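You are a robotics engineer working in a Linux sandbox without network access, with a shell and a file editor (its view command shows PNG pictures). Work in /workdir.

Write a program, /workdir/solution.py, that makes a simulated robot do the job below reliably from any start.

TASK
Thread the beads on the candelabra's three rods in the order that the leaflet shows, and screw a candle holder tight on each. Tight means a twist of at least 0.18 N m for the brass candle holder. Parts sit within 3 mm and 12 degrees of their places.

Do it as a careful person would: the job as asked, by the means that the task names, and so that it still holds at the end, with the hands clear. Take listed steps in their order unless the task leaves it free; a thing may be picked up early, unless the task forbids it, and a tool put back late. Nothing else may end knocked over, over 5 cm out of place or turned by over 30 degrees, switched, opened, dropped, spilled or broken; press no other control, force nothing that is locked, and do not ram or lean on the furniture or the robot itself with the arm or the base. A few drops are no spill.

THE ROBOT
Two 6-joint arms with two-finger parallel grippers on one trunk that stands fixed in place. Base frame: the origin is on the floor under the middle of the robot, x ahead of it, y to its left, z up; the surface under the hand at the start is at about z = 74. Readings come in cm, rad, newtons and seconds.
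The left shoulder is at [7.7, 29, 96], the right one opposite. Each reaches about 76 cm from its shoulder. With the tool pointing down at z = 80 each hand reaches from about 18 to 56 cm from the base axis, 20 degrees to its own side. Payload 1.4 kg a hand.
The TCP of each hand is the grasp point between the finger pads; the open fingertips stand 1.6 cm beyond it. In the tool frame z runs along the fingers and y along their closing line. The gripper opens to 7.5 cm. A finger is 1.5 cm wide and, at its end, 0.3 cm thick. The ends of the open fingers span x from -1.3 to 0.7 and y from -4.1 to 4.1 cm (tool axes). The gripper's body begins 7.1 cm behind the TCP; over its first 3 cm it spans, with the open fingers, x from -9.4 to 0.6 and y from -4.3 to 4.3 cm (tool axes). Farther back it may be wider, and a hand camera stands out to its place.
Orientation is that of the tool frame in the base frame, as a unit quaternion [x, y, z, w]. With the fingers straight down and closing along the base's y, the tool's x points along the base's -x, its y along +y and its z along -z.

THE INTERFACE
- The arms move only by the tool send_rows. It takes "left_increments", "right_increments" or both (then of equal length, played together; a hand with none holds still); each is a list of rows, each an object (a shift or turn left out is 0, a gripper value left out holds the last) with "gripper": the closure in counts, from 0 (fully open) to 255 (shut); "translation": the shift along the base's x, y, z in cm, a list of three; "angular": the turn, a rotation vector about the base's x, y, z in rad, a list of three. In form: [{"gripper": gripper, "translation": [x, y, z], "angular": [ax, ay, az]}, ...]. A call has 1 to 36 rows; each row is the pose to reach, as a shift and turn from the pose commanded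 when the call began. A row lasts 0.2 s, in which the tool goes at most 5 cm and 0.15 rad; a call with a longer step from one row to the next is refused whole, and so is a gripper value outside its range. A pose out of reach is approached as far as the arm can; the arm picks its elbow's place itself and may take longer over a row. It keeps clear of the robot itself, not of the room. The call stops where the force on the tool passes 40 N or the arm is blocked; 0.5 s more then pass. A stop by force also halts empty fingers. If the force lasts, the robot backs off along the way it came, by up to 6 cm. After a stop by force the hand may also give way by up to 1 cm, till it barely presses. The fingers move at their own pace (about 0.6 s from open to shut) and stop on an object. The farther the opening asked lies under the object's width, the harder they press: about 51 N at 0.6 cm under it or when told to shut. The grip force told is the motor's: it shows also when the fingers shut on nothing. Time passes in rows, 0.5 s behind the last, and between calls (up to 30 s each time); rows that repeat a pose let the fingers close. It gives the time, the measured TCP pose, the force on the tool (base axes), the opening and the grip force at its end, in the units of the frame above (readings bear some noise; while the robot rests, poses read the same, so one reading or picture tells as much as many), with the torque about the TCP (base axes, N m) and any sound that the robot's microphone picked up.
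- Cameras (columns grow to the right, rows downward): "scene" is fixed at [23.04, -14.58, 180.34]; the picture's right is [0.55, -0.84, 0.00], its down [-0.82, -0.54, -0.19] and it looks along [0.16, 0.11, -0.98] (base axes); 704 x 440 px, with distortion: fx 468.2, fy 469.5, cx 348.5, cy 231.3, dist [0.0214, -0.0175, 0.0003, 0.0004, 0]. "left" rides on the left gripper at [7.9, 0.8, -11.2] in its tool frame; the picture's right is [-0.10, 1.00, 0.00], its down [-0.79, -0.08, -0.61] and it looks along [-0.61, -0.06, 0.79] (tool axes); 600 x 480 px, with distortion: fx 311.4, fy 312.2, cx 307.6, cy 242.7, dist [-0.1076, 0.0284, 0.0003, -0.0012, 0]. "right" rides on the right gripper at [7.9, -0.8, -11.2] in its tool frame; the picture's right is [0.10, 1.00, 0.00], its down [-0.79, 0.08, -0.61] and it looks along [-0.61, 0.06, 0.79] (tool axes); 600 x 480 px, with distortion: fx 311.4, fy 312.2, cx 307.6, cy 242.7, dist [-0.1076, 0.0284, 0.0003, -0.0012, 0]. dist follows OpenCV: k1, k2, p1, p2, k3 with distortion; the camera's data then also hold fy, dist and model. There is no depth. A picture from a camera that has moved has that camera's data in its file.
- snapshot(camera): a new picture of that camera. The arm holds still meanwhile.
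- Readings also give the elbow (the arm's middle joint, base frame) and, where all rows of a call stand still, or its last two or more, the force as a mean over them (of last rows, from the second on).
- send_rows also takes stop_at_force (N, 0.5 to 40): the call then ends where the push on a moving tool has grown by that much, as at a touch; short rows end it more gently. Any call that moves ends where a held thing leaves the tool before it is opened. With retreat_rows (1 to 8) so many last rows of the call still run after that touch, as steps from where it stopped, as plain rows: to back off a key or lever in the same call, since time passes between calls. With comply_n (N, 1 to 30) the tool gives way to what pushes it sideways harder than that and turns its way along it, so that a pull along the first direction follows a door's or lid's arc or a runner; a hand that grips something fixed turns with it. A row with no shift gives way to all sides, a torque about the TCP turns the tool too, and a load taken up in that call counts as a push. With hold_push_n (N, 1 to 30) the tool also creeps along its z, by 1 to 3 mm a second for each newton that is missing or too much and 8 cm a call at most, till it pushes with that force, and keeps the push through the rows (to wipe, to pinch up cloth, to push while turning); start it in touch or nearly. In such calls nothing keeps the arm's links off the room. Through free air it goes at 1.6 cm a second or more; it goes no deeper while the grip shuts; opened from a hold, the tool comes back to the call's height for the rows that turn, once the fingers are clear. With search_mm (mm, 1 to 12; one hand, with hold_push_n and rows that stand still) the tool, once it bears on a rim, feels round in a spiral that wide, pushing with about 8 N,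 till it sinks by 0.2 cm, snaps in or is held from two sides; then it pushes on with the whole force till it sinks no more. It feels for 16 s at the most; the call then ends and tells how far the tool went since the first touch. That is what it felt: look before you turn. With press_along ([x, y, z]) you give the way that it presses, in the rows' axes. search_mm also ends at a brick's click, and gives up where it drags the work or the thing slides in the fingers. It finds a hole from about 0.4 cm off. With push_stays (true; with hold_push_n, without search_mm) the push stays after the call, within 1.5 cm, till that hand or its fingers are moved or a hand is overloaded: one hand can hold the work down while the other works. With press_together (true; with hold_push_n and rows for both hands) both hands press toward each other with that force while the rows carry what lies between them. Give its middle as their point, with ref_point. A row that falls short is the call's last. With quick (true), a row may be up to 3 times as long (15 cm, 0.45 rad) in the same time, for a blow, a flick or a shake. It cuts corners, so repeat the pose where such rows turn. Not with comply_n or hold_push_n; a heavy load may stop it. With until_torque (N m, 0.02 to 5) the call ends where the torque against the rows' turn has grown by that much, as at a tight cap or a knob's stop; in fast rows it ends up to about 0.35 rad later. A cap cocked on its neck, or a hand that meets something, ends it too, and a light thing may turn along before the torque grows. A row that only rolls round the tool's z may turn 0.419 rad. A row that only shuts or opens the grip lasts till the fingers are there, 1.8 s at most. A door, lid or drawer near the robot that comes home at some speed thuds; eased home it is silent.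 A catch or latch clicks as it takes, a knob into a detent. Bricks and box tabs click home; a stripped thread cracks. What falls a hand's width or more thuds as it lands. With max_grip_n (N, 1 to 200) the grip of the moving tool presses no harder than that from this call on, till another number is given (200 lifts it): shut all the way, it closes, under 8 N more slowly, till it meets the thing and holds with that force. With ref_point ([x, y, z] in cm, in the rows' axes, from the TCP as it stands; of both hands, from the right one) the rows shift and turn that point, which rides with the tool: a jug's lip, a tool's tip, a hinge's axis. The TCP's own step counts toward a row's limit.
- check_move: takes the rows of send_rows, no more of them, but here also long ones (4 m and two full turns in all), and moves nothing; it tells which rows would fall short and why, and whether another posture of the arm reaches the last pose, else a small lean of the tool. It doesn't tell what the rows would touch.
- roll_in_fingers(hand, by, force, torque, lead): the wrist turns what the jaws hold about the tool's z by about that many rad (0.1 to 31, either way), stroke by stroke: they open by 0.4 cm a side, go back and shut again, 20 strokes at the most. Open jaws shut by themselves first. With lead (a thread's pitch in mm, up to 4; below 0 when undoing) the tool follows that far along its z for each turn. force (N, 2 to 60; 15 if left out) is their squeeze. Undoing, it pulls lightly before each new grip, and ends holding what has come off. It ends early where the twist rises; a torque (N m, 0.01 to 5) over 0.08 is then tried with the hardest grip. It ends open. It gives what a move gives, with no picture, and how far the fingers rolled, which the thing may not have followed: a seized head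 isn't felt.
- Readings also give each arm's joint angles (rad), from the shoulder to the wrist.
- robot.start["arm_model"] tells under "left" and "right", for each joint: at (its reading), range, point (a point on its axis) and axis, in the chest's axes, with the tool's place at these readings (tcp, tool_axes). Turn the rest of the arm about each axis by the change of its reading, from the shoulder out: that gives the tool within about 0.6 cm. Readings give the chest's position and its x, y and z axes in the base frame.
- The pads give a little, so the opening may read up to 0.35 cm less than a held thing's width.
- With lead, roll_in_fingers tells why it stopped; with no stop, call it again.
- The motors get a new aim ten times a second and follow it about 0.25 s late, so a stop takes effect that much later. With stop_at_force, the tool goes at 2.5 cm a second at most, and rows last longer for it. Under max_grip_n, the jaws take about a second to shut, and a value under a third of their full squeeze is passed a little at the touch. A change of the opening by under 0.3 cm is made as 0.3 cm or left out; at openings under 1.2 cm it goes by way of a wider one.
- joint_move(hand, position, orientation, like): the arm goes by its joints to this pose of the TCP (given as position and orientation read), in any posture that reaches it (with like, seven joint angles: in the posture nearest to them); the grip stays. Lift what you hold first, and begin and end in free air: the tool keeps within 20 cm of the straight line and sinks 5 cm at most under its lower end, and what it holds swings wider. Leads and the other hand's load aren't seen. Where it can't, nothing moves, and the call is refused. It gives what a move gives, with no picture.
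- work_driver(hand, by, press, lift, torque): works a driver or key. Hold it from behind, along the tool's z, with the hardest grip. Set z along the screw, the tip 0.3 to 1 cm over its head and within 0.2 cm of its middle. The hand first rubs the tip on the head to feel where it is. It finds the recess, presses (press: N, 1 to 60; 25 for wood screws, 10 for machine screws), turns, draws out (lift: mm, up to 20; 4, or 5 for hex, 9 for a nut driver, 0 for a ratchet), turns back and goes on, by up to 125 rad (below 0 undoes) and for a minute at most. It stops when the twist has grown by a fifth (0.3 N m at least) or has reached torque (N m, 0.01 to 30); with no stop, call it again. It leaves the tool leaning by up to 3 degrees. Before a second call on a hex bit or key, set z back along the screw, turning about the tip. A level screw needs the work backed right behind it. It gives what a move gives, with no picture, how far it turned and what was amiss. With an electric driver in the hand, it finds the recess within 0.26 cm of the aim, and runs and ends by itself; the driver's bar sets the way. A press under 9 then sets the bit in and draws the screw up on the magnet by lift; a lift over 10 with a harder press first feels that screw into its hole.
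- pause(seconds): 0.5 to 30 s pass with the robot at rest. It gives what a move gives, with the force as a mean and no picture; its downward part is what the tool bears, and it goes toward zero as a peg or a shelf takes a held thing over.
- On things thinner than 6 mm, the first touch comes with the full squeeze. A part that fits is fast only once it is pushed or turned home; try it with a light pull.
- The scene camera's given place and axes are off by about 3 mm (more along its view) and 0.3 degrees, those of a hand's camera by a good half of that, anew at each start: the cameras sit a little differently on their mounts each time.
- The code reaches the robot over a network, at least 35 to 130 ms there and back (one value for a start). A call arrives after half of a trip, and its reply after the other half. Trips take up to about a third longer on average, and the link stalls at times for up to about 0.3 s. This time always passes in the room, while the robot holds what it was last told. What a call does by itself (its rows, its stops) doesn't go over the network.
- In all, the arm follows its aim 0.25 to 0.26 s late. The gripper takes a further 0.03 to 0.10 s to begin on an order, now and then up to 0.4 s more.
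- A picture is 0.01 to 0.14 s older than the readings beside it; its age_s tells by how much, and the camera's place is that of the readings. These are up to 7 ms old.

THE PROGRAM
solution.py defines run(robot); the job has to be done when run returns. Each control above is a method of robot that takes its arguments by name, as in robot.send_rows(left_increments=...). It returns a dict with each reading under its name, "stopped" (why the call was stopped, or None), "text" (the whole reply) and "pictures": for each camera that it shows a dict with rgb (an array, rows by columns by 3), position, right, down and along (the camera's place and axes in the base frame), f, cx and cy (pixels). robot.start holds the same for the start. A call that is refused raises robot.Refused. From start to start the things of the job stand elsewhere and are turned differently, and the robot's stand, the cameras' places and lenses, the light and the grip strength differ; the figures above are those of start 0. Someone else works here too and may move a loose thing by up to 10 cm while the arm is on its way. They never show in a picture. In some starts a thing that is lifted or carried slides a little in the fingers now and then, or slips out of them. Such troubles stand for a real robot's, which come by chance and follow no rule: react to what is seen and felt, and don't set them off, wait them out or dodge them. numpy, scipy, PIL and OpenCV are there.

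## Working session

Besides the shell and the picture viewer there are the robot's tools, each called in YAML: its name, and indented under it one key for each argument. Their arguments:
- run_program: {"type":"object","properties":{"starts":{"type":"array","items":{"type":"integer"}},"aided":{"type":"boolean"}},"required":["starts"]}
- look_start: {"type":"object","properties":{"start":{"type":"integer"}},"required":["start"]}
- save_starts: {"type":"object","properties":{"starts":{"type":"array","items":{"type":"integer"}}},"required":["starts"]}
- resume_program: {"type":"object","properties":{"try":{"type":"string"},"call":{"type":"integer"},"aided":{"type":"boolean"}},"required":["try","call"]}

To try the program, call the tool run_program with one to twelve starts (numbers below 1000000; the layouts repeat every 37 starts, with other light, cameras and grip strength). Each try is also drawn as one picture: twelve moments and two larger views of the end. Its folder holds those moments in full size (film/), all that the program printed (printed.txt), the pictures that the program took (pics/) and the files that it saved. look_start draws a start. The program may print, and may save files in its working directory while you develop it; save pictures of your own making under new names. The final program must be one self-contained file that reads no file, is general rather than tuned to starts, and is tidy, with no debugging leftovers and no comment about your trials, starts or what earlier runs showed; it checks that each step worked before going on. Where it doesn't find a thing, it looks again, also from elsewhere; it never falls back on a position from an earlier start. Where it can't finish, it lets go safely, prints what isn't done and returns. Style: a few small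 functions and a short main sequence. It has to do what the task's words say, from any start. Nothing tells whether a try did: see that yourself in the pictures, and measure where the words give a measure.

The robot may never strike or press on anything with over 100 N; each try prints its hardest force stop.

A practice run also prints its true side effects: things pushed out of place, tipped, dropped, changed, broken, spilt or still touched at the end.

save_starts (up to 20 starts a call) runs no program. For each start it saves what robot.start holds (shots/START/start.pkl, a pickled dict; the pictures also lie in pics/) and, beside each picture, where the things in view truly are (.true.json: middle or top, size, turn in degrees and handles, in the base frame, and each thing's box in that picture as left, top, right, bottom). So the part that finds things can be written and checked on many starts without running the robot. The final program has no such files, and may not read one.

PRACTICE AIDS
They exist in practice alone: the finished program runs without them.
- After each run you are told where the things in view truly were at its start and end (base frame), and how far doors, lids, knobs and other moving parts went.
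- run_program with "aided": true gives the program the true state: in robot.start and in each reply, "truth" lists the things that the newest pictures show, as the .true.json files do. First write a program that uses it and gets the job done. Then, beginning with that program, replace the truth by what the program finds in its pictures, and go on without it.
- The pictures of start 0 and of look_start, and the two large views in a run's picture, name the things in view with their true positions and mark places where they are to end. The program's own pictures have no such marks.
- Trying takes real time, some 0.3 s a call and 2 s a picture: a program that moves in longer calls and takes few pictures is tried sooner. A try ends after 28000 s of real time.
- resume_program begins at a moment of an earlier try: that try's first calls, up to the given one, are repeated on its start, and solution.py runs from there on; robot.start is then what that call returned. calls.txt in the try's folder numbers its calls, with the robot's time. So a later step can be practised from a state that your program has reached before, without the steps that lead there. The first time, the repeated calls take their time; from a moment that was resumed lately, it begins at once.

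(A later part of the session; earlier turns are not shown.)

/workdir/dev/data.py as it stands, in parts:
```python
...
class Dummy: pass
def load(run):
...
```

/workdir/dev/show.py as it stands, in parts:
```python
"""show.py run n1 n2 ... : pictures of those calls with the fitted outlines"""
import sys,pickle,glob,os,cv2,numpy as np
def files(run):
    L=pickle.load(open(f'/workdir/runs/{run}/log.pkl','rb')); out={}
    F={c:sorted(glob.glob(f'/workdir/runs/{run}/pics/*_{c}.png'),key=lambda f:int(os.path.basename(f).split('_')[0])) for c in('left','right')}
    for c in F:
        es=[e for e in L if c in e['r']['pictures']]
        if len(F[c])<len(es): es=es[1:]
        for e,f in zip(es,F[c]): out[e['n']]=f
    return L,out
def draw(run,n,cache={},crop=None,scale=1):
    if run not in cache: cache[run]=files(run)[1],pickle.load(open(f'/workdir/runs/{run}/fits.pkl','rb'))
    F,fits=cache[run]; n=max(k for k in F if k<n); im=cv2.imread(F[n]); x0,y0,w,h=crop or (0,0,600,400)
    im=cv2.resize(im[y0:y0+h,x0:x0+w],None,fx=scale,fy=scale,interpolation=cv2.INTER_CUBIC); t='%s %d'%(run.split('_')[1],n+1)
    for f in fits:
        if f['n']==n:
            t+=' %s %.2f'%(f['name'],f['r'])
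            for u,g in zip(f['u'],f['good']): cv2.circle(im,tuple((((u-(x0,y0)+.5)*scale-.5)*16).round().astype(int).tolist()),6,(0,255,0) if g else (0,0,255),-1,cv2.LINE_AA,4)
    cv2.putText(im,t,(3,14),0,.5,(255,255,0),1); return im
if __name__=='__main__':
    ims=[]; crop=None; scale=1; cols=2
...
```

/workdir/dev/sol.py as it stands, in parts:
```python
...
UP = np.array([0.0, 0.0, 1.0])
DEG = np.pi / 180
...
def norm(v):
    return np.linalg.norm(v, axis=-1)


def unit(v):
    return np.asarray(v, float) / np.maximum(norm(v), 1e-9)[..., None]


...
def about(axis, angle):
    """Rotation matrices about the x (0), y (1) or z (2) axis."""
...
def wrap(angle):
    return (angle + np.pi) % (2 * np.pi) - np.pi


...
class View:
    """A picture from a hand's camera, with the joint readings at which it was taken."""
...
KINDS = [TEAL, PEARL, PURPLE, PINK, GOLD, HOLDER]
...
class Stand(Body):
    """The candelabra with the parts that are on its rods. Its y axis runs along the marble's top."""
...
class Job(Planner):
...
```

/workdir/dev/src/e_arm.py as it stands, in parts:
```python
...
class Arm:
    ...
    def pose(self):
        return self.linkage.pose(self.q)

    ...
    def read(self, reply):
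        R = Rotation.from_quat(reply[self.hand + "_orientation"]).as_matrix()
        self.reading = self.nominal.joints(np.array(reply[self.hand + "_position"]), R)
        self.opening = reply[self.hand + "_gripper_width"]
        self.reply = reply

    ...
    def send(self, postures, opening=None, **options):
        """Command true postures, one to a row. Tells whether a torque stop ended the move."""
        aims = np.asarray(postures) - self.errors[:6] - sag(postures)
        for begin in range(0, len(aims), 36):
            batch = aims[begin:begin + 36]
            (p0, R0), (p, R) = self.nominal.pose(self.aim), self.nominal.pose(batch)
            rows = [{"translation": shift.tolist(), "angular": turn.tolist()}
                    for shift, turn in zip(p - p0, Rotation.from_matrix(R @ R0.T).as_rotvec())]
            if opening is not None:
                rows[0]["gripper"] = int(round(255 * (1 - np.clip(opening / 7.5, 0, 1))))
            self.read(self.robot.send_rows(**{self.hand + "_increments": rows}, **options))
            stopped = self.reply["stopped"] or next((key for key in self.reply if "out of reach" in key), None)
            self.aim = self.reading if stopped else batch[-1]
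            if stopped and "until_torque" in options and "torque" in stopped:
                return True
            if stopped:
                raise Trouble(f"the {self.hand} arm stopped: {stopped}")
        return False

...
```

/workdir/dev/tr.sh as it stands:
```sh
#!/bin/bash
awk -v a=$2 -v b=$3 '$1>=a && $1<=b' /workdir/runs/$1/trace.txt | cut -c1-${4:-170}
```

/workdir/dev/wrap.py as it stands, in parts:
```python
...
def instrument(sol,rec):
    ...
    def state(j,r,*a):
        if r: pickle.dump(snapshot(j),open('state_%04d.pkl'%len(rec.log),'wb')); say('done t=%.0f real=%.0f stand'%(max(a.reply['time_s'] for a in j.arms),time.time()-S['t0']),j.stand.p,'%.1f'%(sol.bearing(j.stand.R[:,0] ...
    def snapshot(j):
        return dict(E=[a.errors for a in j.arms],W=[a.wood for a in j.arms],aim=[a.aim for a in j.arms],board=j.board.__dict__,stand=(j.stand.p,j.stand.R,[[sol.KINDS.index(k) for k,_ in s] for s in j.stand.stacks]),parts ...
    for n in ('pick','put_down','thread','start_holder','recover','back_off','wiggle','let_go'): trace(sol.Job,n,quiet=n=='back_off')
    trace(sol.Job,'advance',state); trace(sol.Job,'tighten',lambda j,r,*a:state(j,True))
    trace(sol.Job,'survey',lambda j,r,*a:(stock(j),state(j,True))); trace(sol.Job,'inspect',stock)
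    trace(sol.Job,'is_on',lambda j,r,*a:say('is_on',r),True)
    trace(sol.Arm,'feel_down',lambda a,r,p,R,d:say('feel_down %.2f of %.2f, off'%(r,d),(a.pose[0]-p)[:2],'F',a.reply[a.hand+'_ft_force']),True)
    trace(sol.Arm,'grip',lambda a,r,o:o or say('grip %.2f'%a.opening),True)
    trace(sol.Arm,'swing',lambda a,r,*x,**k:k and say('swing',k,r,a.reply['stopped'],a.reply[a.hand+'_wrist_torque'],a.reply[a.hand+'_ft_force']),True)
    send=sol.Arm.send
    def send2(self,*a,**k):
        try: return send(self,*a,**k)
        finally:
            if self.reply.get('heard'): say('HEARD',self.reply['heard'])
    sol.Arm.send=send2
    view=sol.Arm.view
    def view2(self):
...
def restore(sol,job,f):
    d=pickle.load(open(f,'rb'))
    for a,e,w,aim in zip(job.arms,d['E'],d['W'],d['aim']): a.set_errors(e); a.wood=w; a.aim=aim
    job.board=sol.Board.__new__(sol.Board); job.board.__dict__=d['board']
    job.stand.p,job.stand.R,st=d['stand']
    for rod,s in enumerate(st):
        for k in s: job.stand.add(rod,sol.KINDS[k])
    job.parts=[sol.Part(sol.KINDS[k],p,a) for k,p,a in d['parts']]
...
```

View /workdir/pics/a.png

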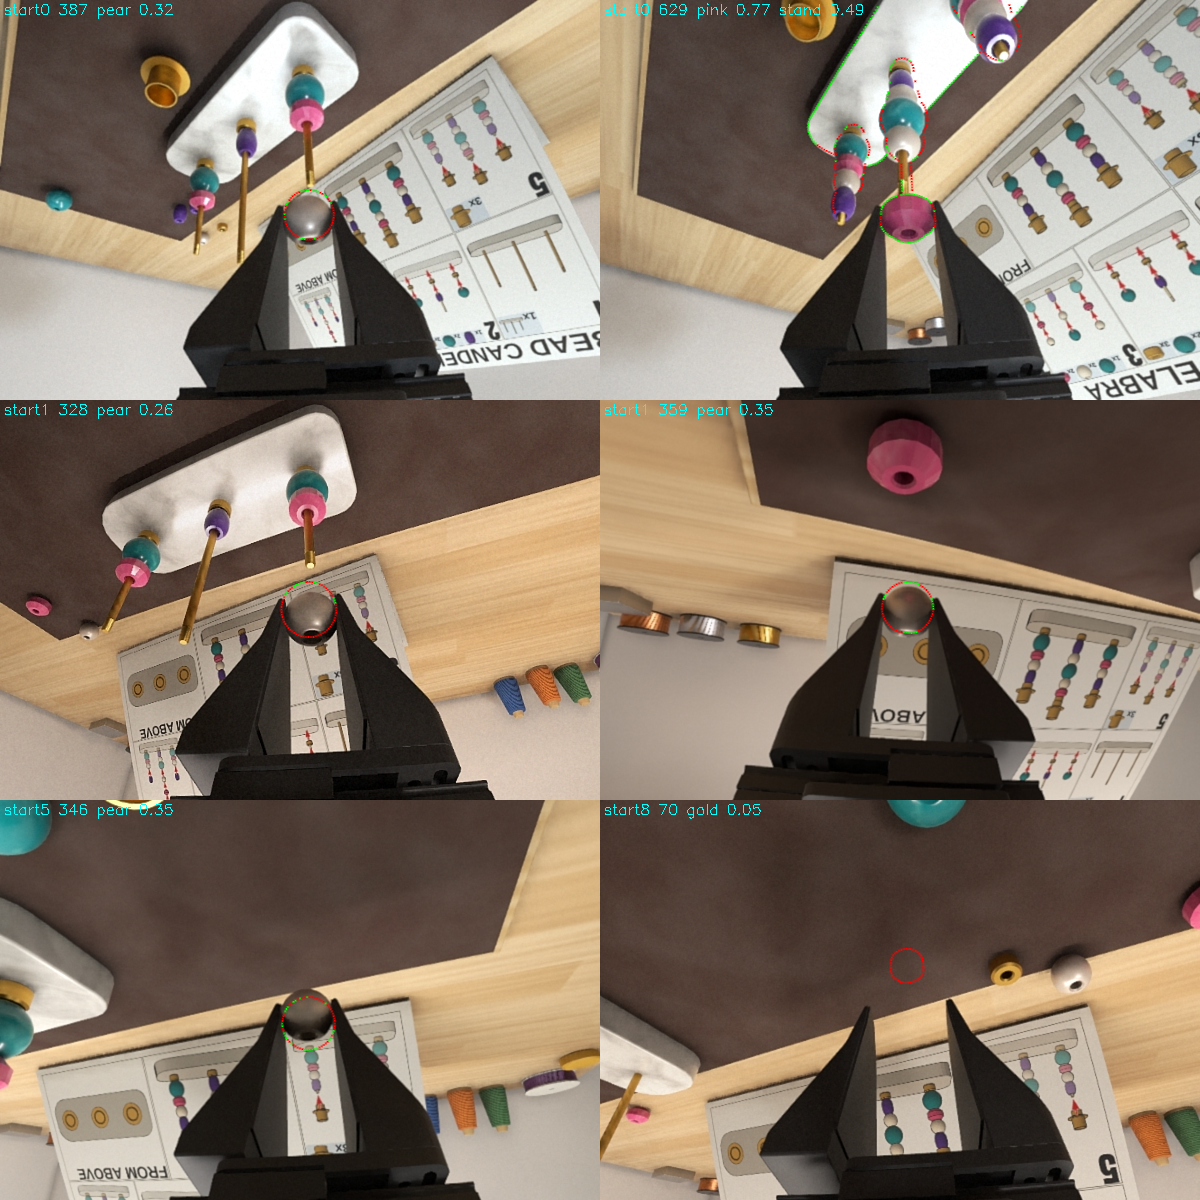

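```bash
cd /workdir/dev && cat > replay.py <<'E'
from data import *
import show,wrap
def replay(run):
    L,F=show.files(run); r=Dummy(); r.start=L[0]['r']; job=Job(r)
    wrap.restore(sol,job,sorted(glob.glob(f'/workdir/runs/{run}/state_*.pkl'))[0])
    fits=pickle.load(open(f'/workdir/runs/{run}/fits.pkl','rb')); arms={a.hand:a for a in job.arms}
    def view(n):
        (c,p),=L[n]['r']['pictures'].items(); a=arms[c]
        a.read(next(e['r'] for e in L[n::-1] if c+'_position' in e['r']))
        v=View(a,dict(p,rgb=cv2.imread(F[n])[...,::-1].copy())); v.truth=L[n]['r'].get('truth'); v.n=n; v.pose=a.pose; return v
    return job,L,fits,view
KN={k.name[:4]:k for k in KINDS}
def calls(run,a,b,hand):
    job,L,fits,view=replay(run); arm=[x for x in job.arms if x.hand[0]==hand][0]; h=arm.hand
    for e in L[a:b]:
        r=e['r']
        if h+'_position' not in r or e['name']=='snapshot': print(e['n']+1,e['name']); continue
        arm.read(r); rows=e['kw'].get(h+'_increments',[{}])
        print(e['n']+1,len(rows),np.round(rows[-1].get('translation',0),2),rows[0].get('gripper',''),'p',arm.pose[0].round(2),'F',r[h+'_ft_force'],r[h+'_wrist_torque'],'w',r[h+'_gripper_width'],r[h+'_grasp_force'],(r['stopped'] or '')[:70])
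if __name__=='__main__': calls(sys.argv[1],int(sys.argv[2])-1,int(sys.argv[3]),sys.argv[4])
E
python3 replay.py 019_start8 224 237 l; python3 replay.py 019_start8 491 503 l
cat > t_rel.py <<'E'
from replay import *
S={}
for run in sys.argv[1:]:
    job,L,fits,view=replay(run)
    for f,g in zip(fits,fits[1:]):
        if f['hand'] and g['name']=='stand' and f['n']==g['n']:
            p,R=f['pose']; b=p+R@f['p']; tips=g['p']+Stand.TIPS@g['R'].T; rod=norm(tips-b).argmin(); d=b-tips[rod]
            if norm(d[:2])>1 or d[2]<KN[f['name']].top: continue
            T=L[f['n']]['r']['truth']; base=[u for u in T if 'base' in u['name']]; m=[u for u in T if norm(u['centre']-b)<1.5 and 'base' not in u['name']]
            if not base or not m: continue
            y=about(2,(base[0]['yaw']+90)*DEG); tt=np.r_[base[0]['centre'][:2],77.2]+Stand.TIPS@y.T; dt=m[0]['centre']-tt[norm(tt-b).argmin()]
            fw=unit(-R[:,0]*[1,1,0]); e=d-dt; S.setdefault(f['name'],[]).append([e@fw,e@np.cross(UP,fw),e[2]])
for k,s in S.items(): print(k,len(s),np.mean(s,0),np.std(s,0),np.abs(s).max(0))
E
python3 t_rel.py 019_start0 019_start1 019_start5 019_start8; grep -h feel_down ../runs/019_*/trace.txt | awk '{print $3,$5}' | sort -n | head -20 | tr '\n' ';'
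```

```text
224 1 0  p [23.75 30.58 98.94] F [0.7, -0.7, 1.3] [0.0, -0.01, 0.01] w 3.07 0.1 
225 7 [ 11.84  -0.85 -17.44] 92 p [35.67 29.65 81.89] F [-5.7, 1.5, 1.6] [-0.01, 0.12, -0.01] w 4.77 0.1 
226 snapshot
227 4 [ 0.54  0.01 -3.38]  p [36.26 29.74 78.58] F [1.1, -1.9, 2.9] [0.0, 0.08, 0.06] w 4.77 0.0 
228 snapshot
229 2 [ 0.33  0.   -2.11]  p [36.54 29.64 76.59] F [-0.7, -0.1, 7.2] [-0.13, -0.07, 0.13] w 4.76 0.0 
230 1 [ 0.05  0.1  -0.1 ]  p [36.55 29.66 76.59] F [0.0, -0.2, 5.6] [-0.08, -0.07, -0.06] w 4.76 0.0 
231 1 [ 0.04  0.09 -0.1 ]  p [36.55 29.71 76.63] F [-1.1, 0.3, 5.3] [-0.08, 0.01, 0.01] w 4.76 0.1 
232 1 [ 0.04  0.04 -0.13]  p [36.53 29.75 76.61] F [-0.2, -2.0, 6.9] [0.13, -0.02, 0.1] w 4.76 0.2 
233 1 [ 0.06 -0.   -0.12]  p [36.53 29.74 76.61] F [-3.7, -0.7, 6.1] [0.15, -0.04, 0.05] w 4.76 0.1 
234 1 [ 0.06  0.01 -0.12]  p [36.54 29.75 76.6 ] F [-3.8, -0.9, 9.2] [0.13, -0.07, 0.05] w 4.76 0.2 
235 2 [-0.  0. -0.] 255 p [36.97 29.78 76.73] F [0.6, -0.3, 0.1] [0.03, -0.01, -0.02] w 3.02 58.1 stopped in row 1 (left hand): the force on the tool passed its limit a
236 1 [-0.  0. -0.] 108 p [36.9  29.77 76.73] F [0.3, -0.1, 0.8] [0.01, -0.01, 0.04] w 4.32 0.1 
237 8 [-0.05  0.    4.04]  p [36.63 29.78 80.31] F [2.3, -1.3, -2.4] [0.05, -0.06, 0.03] w 4.32 0.0 
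491 8 [ 11.93  -0.79 -17.52] 92 p [35.58 29.75 81.87] F [-2.6, 0.3, 2.0] [-0.04, 0.1, -0.03] w 4.81 0.1 
492 snapshot
493 4 [ 0.92 -0.08 -3.45]  p [36.5  29.69 78.43] F [-5.0, 0.7, 2.7] [0.01, 0.09, -0.06] w 4.81 0.0 
494 snapshot
495 2 [ 0.42 -0.05 -1.91]  p [36.86 29.71 76.64] F [-1.4, -0.2, 2.9] [-0.01, 0.03, -0.02] w 4.81 0.0 
496 1 [ 0.08 -0.06 -0.1 ]  p [36.86 29.7  76.64] F [-2.4, 0.8, 3.2] [-0.06, -0.04, -0.03] w 4.81 0.0 
497 1 [ 0.08 -0.05 -0.1 ]  p [36.87 29.68 76.63] F [-3.5, 1.7, 5.5] [-0.25, -0.08, -0.1] w 4.8 0.0 
498 1 [ 0.07 -0.03 -0.09]  p [36.88 29.68 76.64] F [-5.0, 1.8, 4.4] [-0.11, -0.02, -0.1] w 4.8 0.0 
499 1 [ 0.05 -0.03 -0.1 ]  p [36.89 29.7  76.62] F [-3.7, 0.6, 5.9] [-0.24, -0.07, -0.07] w 4.8 0.0 
500 1 [ 0.05 -0.05 -0.08]  p [36.89 29.68 76.62] F [-5.0, 1.4, 8.9] [-0.27, -0.07, -0.1] w 4.8 0.1 
501 2 [-0.  0. -0.] 255 p [37.1  29.63 76.67] F [4.4, -0.3, 0.7] [0.03, -0.02, 0.03] w 3.06 57.2 stopped in row 2 (left hand): the force on the tool passed its limit a
502 1 [-0.  0. -0.] 107 p [37.16 29.52 76.7 ] F [1.2, -0.1, -0.1] [-0.02, 0.05, -0.03] w 4.36 0.2 
503 8 [ 0.09 -0.11  4.07]  p [37.03 29.44 80.43] F [2.1, 0.1, -2.0] [0.01, -0.06, 0.01] w 4.36 0.0 
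gold 33 [ 0.08  0.01 -0.01] [0.1  0.08 0.07] [0.32 0.18 0.21]
teal 24 [ 0.06 -0.   -0.01] [0.08 0.06 0.07] [0.18 0.18 0.23]
pink 24 [0.05 0.   0.01] [0.08 0.04 0.09] [0.16 0.09 0.19]
pear 25 [ 0.07 -0.01 -0.03] [0.08 0.04 0.08] [0.27 0.11 0.21]
purp 16 [-0.01  0.01  0.06] [0.09 0.06 0.1 ] [0.2  0.12 0.23]
0.07 0.05,;0.13 0.05,;0.14 0.05,;0.28 0.45,;0.46 0.45,;0.47 0.45,;0.48 0.45,;0.64 0.45,;1.00 1.00,;1.00 1.00,;1.01 1.00,;1.01 1.00,;1.01 1.00,;1.02 1.00,;1.03 1.00,;1.03 1.00,;1.03 1.00,;1.04 1.00,;1.04 1.00,;1.04 1.00,;
```

```bash
cd /workdir && dev/tr.sh 019_start5 684 945 200 | grep -v "fit cand\*" | awk '!/swing .*False None/ || (++n%6==0)' | grep -v "grip 2.[45]" | head -120; echo; dev/tr.sh 019_start8 714 797 200 | grep -v "fit cand\*"
```

```text
 684   fit cand 0.87 [46.78  7.51 89.95] moved [0.02 0.16 0.06] turn 0.4
 686   grip 3.84
 686   !! TROUBLE the fingers missed the candle holder
 686  recover
 687  tighten 0
 689   fit cand 0.30 [46.55  7.36 90.21] moved [-0.1   0.07  0.16] turn 0.4
 689   !! TROUBLE a candle holder is not where it was seen
 689  recover
 689  tighten 0
 691   fit cand 0.21 [46.61  7.19 89.79] moved [-0.04 -0.1  -0.25] turn 0.6
 691   !! TROUBLE a candle holder is not where it was seen
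 691  recover
 691  tighten 0
 693   fit cand 0.22 [46.5   7.37 90.16] moved [-0.15  0.09  0.11] turn 1.0
 693   !! TROUBLE a candle holder is not where it was seen
 693  recover
 693  tighten 0
 695   fit cand 0.41 [46.58  7.41 89.53] moved [-0.06  0.12 -0.52] turn 1.9
 697   fit cand 0.54 [46.3   7.71 89.75] moved [-0.28  0.3   0.22] turn 1.8
 699   grip 2.36
 735   swing {'until_torque': 0.12} False None [-0.03, -0.08, 0.03] [-2.9, 0.8, -1.0]
 777   swing {'until_torque': 0.12} False None [-0.11, 0.23, 0.04] [-0.9, -0.1, -0.8]
 819   swing {'until_torque': 0.12} False None [-0.16, 0.25, -0.01] [-0.5, 0.0, 0.6]
 826   swing {'until_torque': 0.12} True stopped in row 16 (left hand): the torque grew by the amount asked; the commanded pose is now the measured one [0.1, -0.07, 0.08] [0.8, -0.2, 1.2]
 833   swing {'until_torque': 0.25} True stopped in row 3 (left hand): the torque grew by the amount asked; the commanded pose is now the measured one [-0.04, -0.11, 0.03] [-0.4, -0.1, 0.3]
 836  done t=1083 real=2328 stand [46.25 -0.51 77.1 ] -2.8
 836  advance cand 2
 836   pick r cand@[32.79  7.27 77.1 ]/0 h52/l27 0.90
 839    fit cand 0.88 [32.91  7.33 76.86] moved [ 0.12  0.06 -0.24] turn 1.4
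 841    fit cand 0.90 [32.83  7.36 76.9 ] moved [-0.08  0.03  0.04] turn 0.5
 848    grip 3.84
 850   start_holder r 2 h67/l29 1.57
 851    !! TROUBLE the right arm stopped: stopped in row 4 (right hand): the held thing left the tool; the commanded pose is now the measured one
 851  recover
 852   survey
 894   stock [0, 0, 0, 0, 0, 2] stand [46.5  0.  77.1] -5.8 cand@[33.15  1.78 77.13]/52
 894   done t=1158 real=2374 stand [46.5  0.  77.1] -5.8
 894  advance cand 2
 894   pick r cand@[40.96 22.08 77.1 ]/0 h59/l47 0.90
 896    fit cand 0.78 [40.96 22.28 76.9 ] moved [-0.01  0.19 -0.2 ] turn 2.9
 898    fit cand 0.91 [40.9  22.26 76.92] moved [-0.05 -0.02  0.02] turn 0.8
 904   start_holder r 2 h75/l49 1.57
 906    fit stand 0.83 [46.2  -0.02 77.11] moved [-0.3  -0.02  0.01] turn 0.1
 908    fit stand 0.98 [46.17  0.07 77.11] moved [-0.03  0.09 -0.  ] turn 0.1
 912    fit stand 0.95 [46.28 -0.03 77.08] moved [ 0.11 -0.1  -0.04] turn 0.0
 918    feel_down 0.47 of 0.45, off [-0.06 -0.02] F [-2.8, -0.7, 0.1]
 919    fit stand 0.95 [46.28  0.   77.1 ] moved [0.   0.03 0.02] turn 0.0
 925    fit stand 0.83 [46.31 -0.38 77.05] moved [ 0.02 -0.38 -0.05] turn 0.1
 925    fit cand 0.87 [45.68 -8.15 89.97] moved [ 0.13 -0.03 -0.04] turn 1.7
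 925   is_on True
 925  done t=1193 real=2439 stand [46.31 -0.38 77.05] -5.8
 925  tighten 2
 928   fit cand 0.83 [45.75 -8.   89.94] moved [ 0.2   0.12 -0.07] turn 1.9
 930   fit cand 0.86 [45.79 -7.89 90.01] moved [0.04 0.11 0.07] turn 0.4
 936   grip 3.72
 936   !! TROUBLE the fingers missed the candle holder
 936  recover
 937    !! TROUBLE the left arm stopped: stopped in row 7 (left hand): the held thing left the tool; the commanded pose is now the measured one
 937  recover
 939  tighten 2
 941   fit cand 0.23 [45.33 -8.22 90.29] moved [-0.22 -0.1   0.28] turn 0.7
 941   !! TROUBLE a candle holder is not where it was seen
 941  recover
 941  tighten 2
 944   fit cand 0.28 [45.47 -8.43 89.67] moved [-0.08 -0.31 -0.34] turn 1.1
 944   !! TROUBLE a candle holder is not where it was seen
 944  recover
 944  tighten 2

 714    fit cand 0.87 [30.54  7.29 76.96] moved [-0.1  -0.06 -0.06] turn 0.7
 721    grip 0.00
 721    !! TROUBLE the fingers missed a candle holder
 721  recover
 723   inspect cand@[30.54  7.29 76.96]/1
 731   stock [0, 0, 0, 0, 0, 3] stand [41.81  1.24 77.05] -81.0
 731  advance cand 0
 731   pick r cand@[25.1  17.24 77.1 ]/0 h82/l37 0.90
 734    fit cand 0.81 [25.04 17.41 76.94] moved [-0.06  0.17 -0.16] turn 0.9
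 736    fit cand 0.83 [25.08 17.58 76.82] moved [ 0.04  0.17 -0.12] turn 1.4
 743    grip 3.83
 745   start_holder r 0 h82/l36 1.57
 747    fit stand 0.86 [41.75  1.37 77.1 ] moved [-0.06  0.13 -0.  ] turn 0.3
 749    fit stand 0.78 [41.78  1.44 77.19] moved [0.03 0.07 0.09] turn 0.1
 755    fit stand 0.78 [41.75  1.3  77.16] moved [-0.04 -0.14 -0.04] turn 0.2
 767    feel_down 0.28 of 0.45, off [-0.02  0.06] F [1.3, 1.0, 5.5]
 768    fit stand 0.79 [41.67  1.34 77.07] moved [-0.08  0.05 -0.09] turn 0.1
 774    fit stand 0.87 [41.74  1.27 77.16] moved [ 0.07 -0.07  0.09] turn 0.1
 774    fit cand 0.89 [49.65  2.59 89.97] moved [ 0.11  0.01 -0.06] turn 1.6
 774   is_on True
 774  done t=870 real=903 stand [41.74  1.27 77.16] -80.7
 774  tighten 0
 777   fit cand 0.85 [49.68  2.51 89.94] moved [ 0.13 -0.07 -0.1 ] turn 2.0
 779   fit cand 0.83 [49.78  2.77 89.96] moved [0.1  0.26 0.02] turn 0.1
 786   grip 3.83
 786   !! TROUBLE the fingers missed the candle holder
 786  recover
 787  tighten 0
 789   fit cand 0.85 [49.18  3.23 89.93] moved [-0.37  0.65 -0.11] turn 1.9
 791   fit cand 0.87 [49.31  3.37 89.98] moved [0.13 0.14 0.05] turn 0.5
 795   grip 3.78
 795   !! TROUBLE the fingers missed the candle holder
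 795  recover
 796  tighten 0
 797   !! TROUBLE the left arm stopped: stopped in row 5 (left hand): the held thing left the tool; the commanded pose is now the measured one
 797  recover
```

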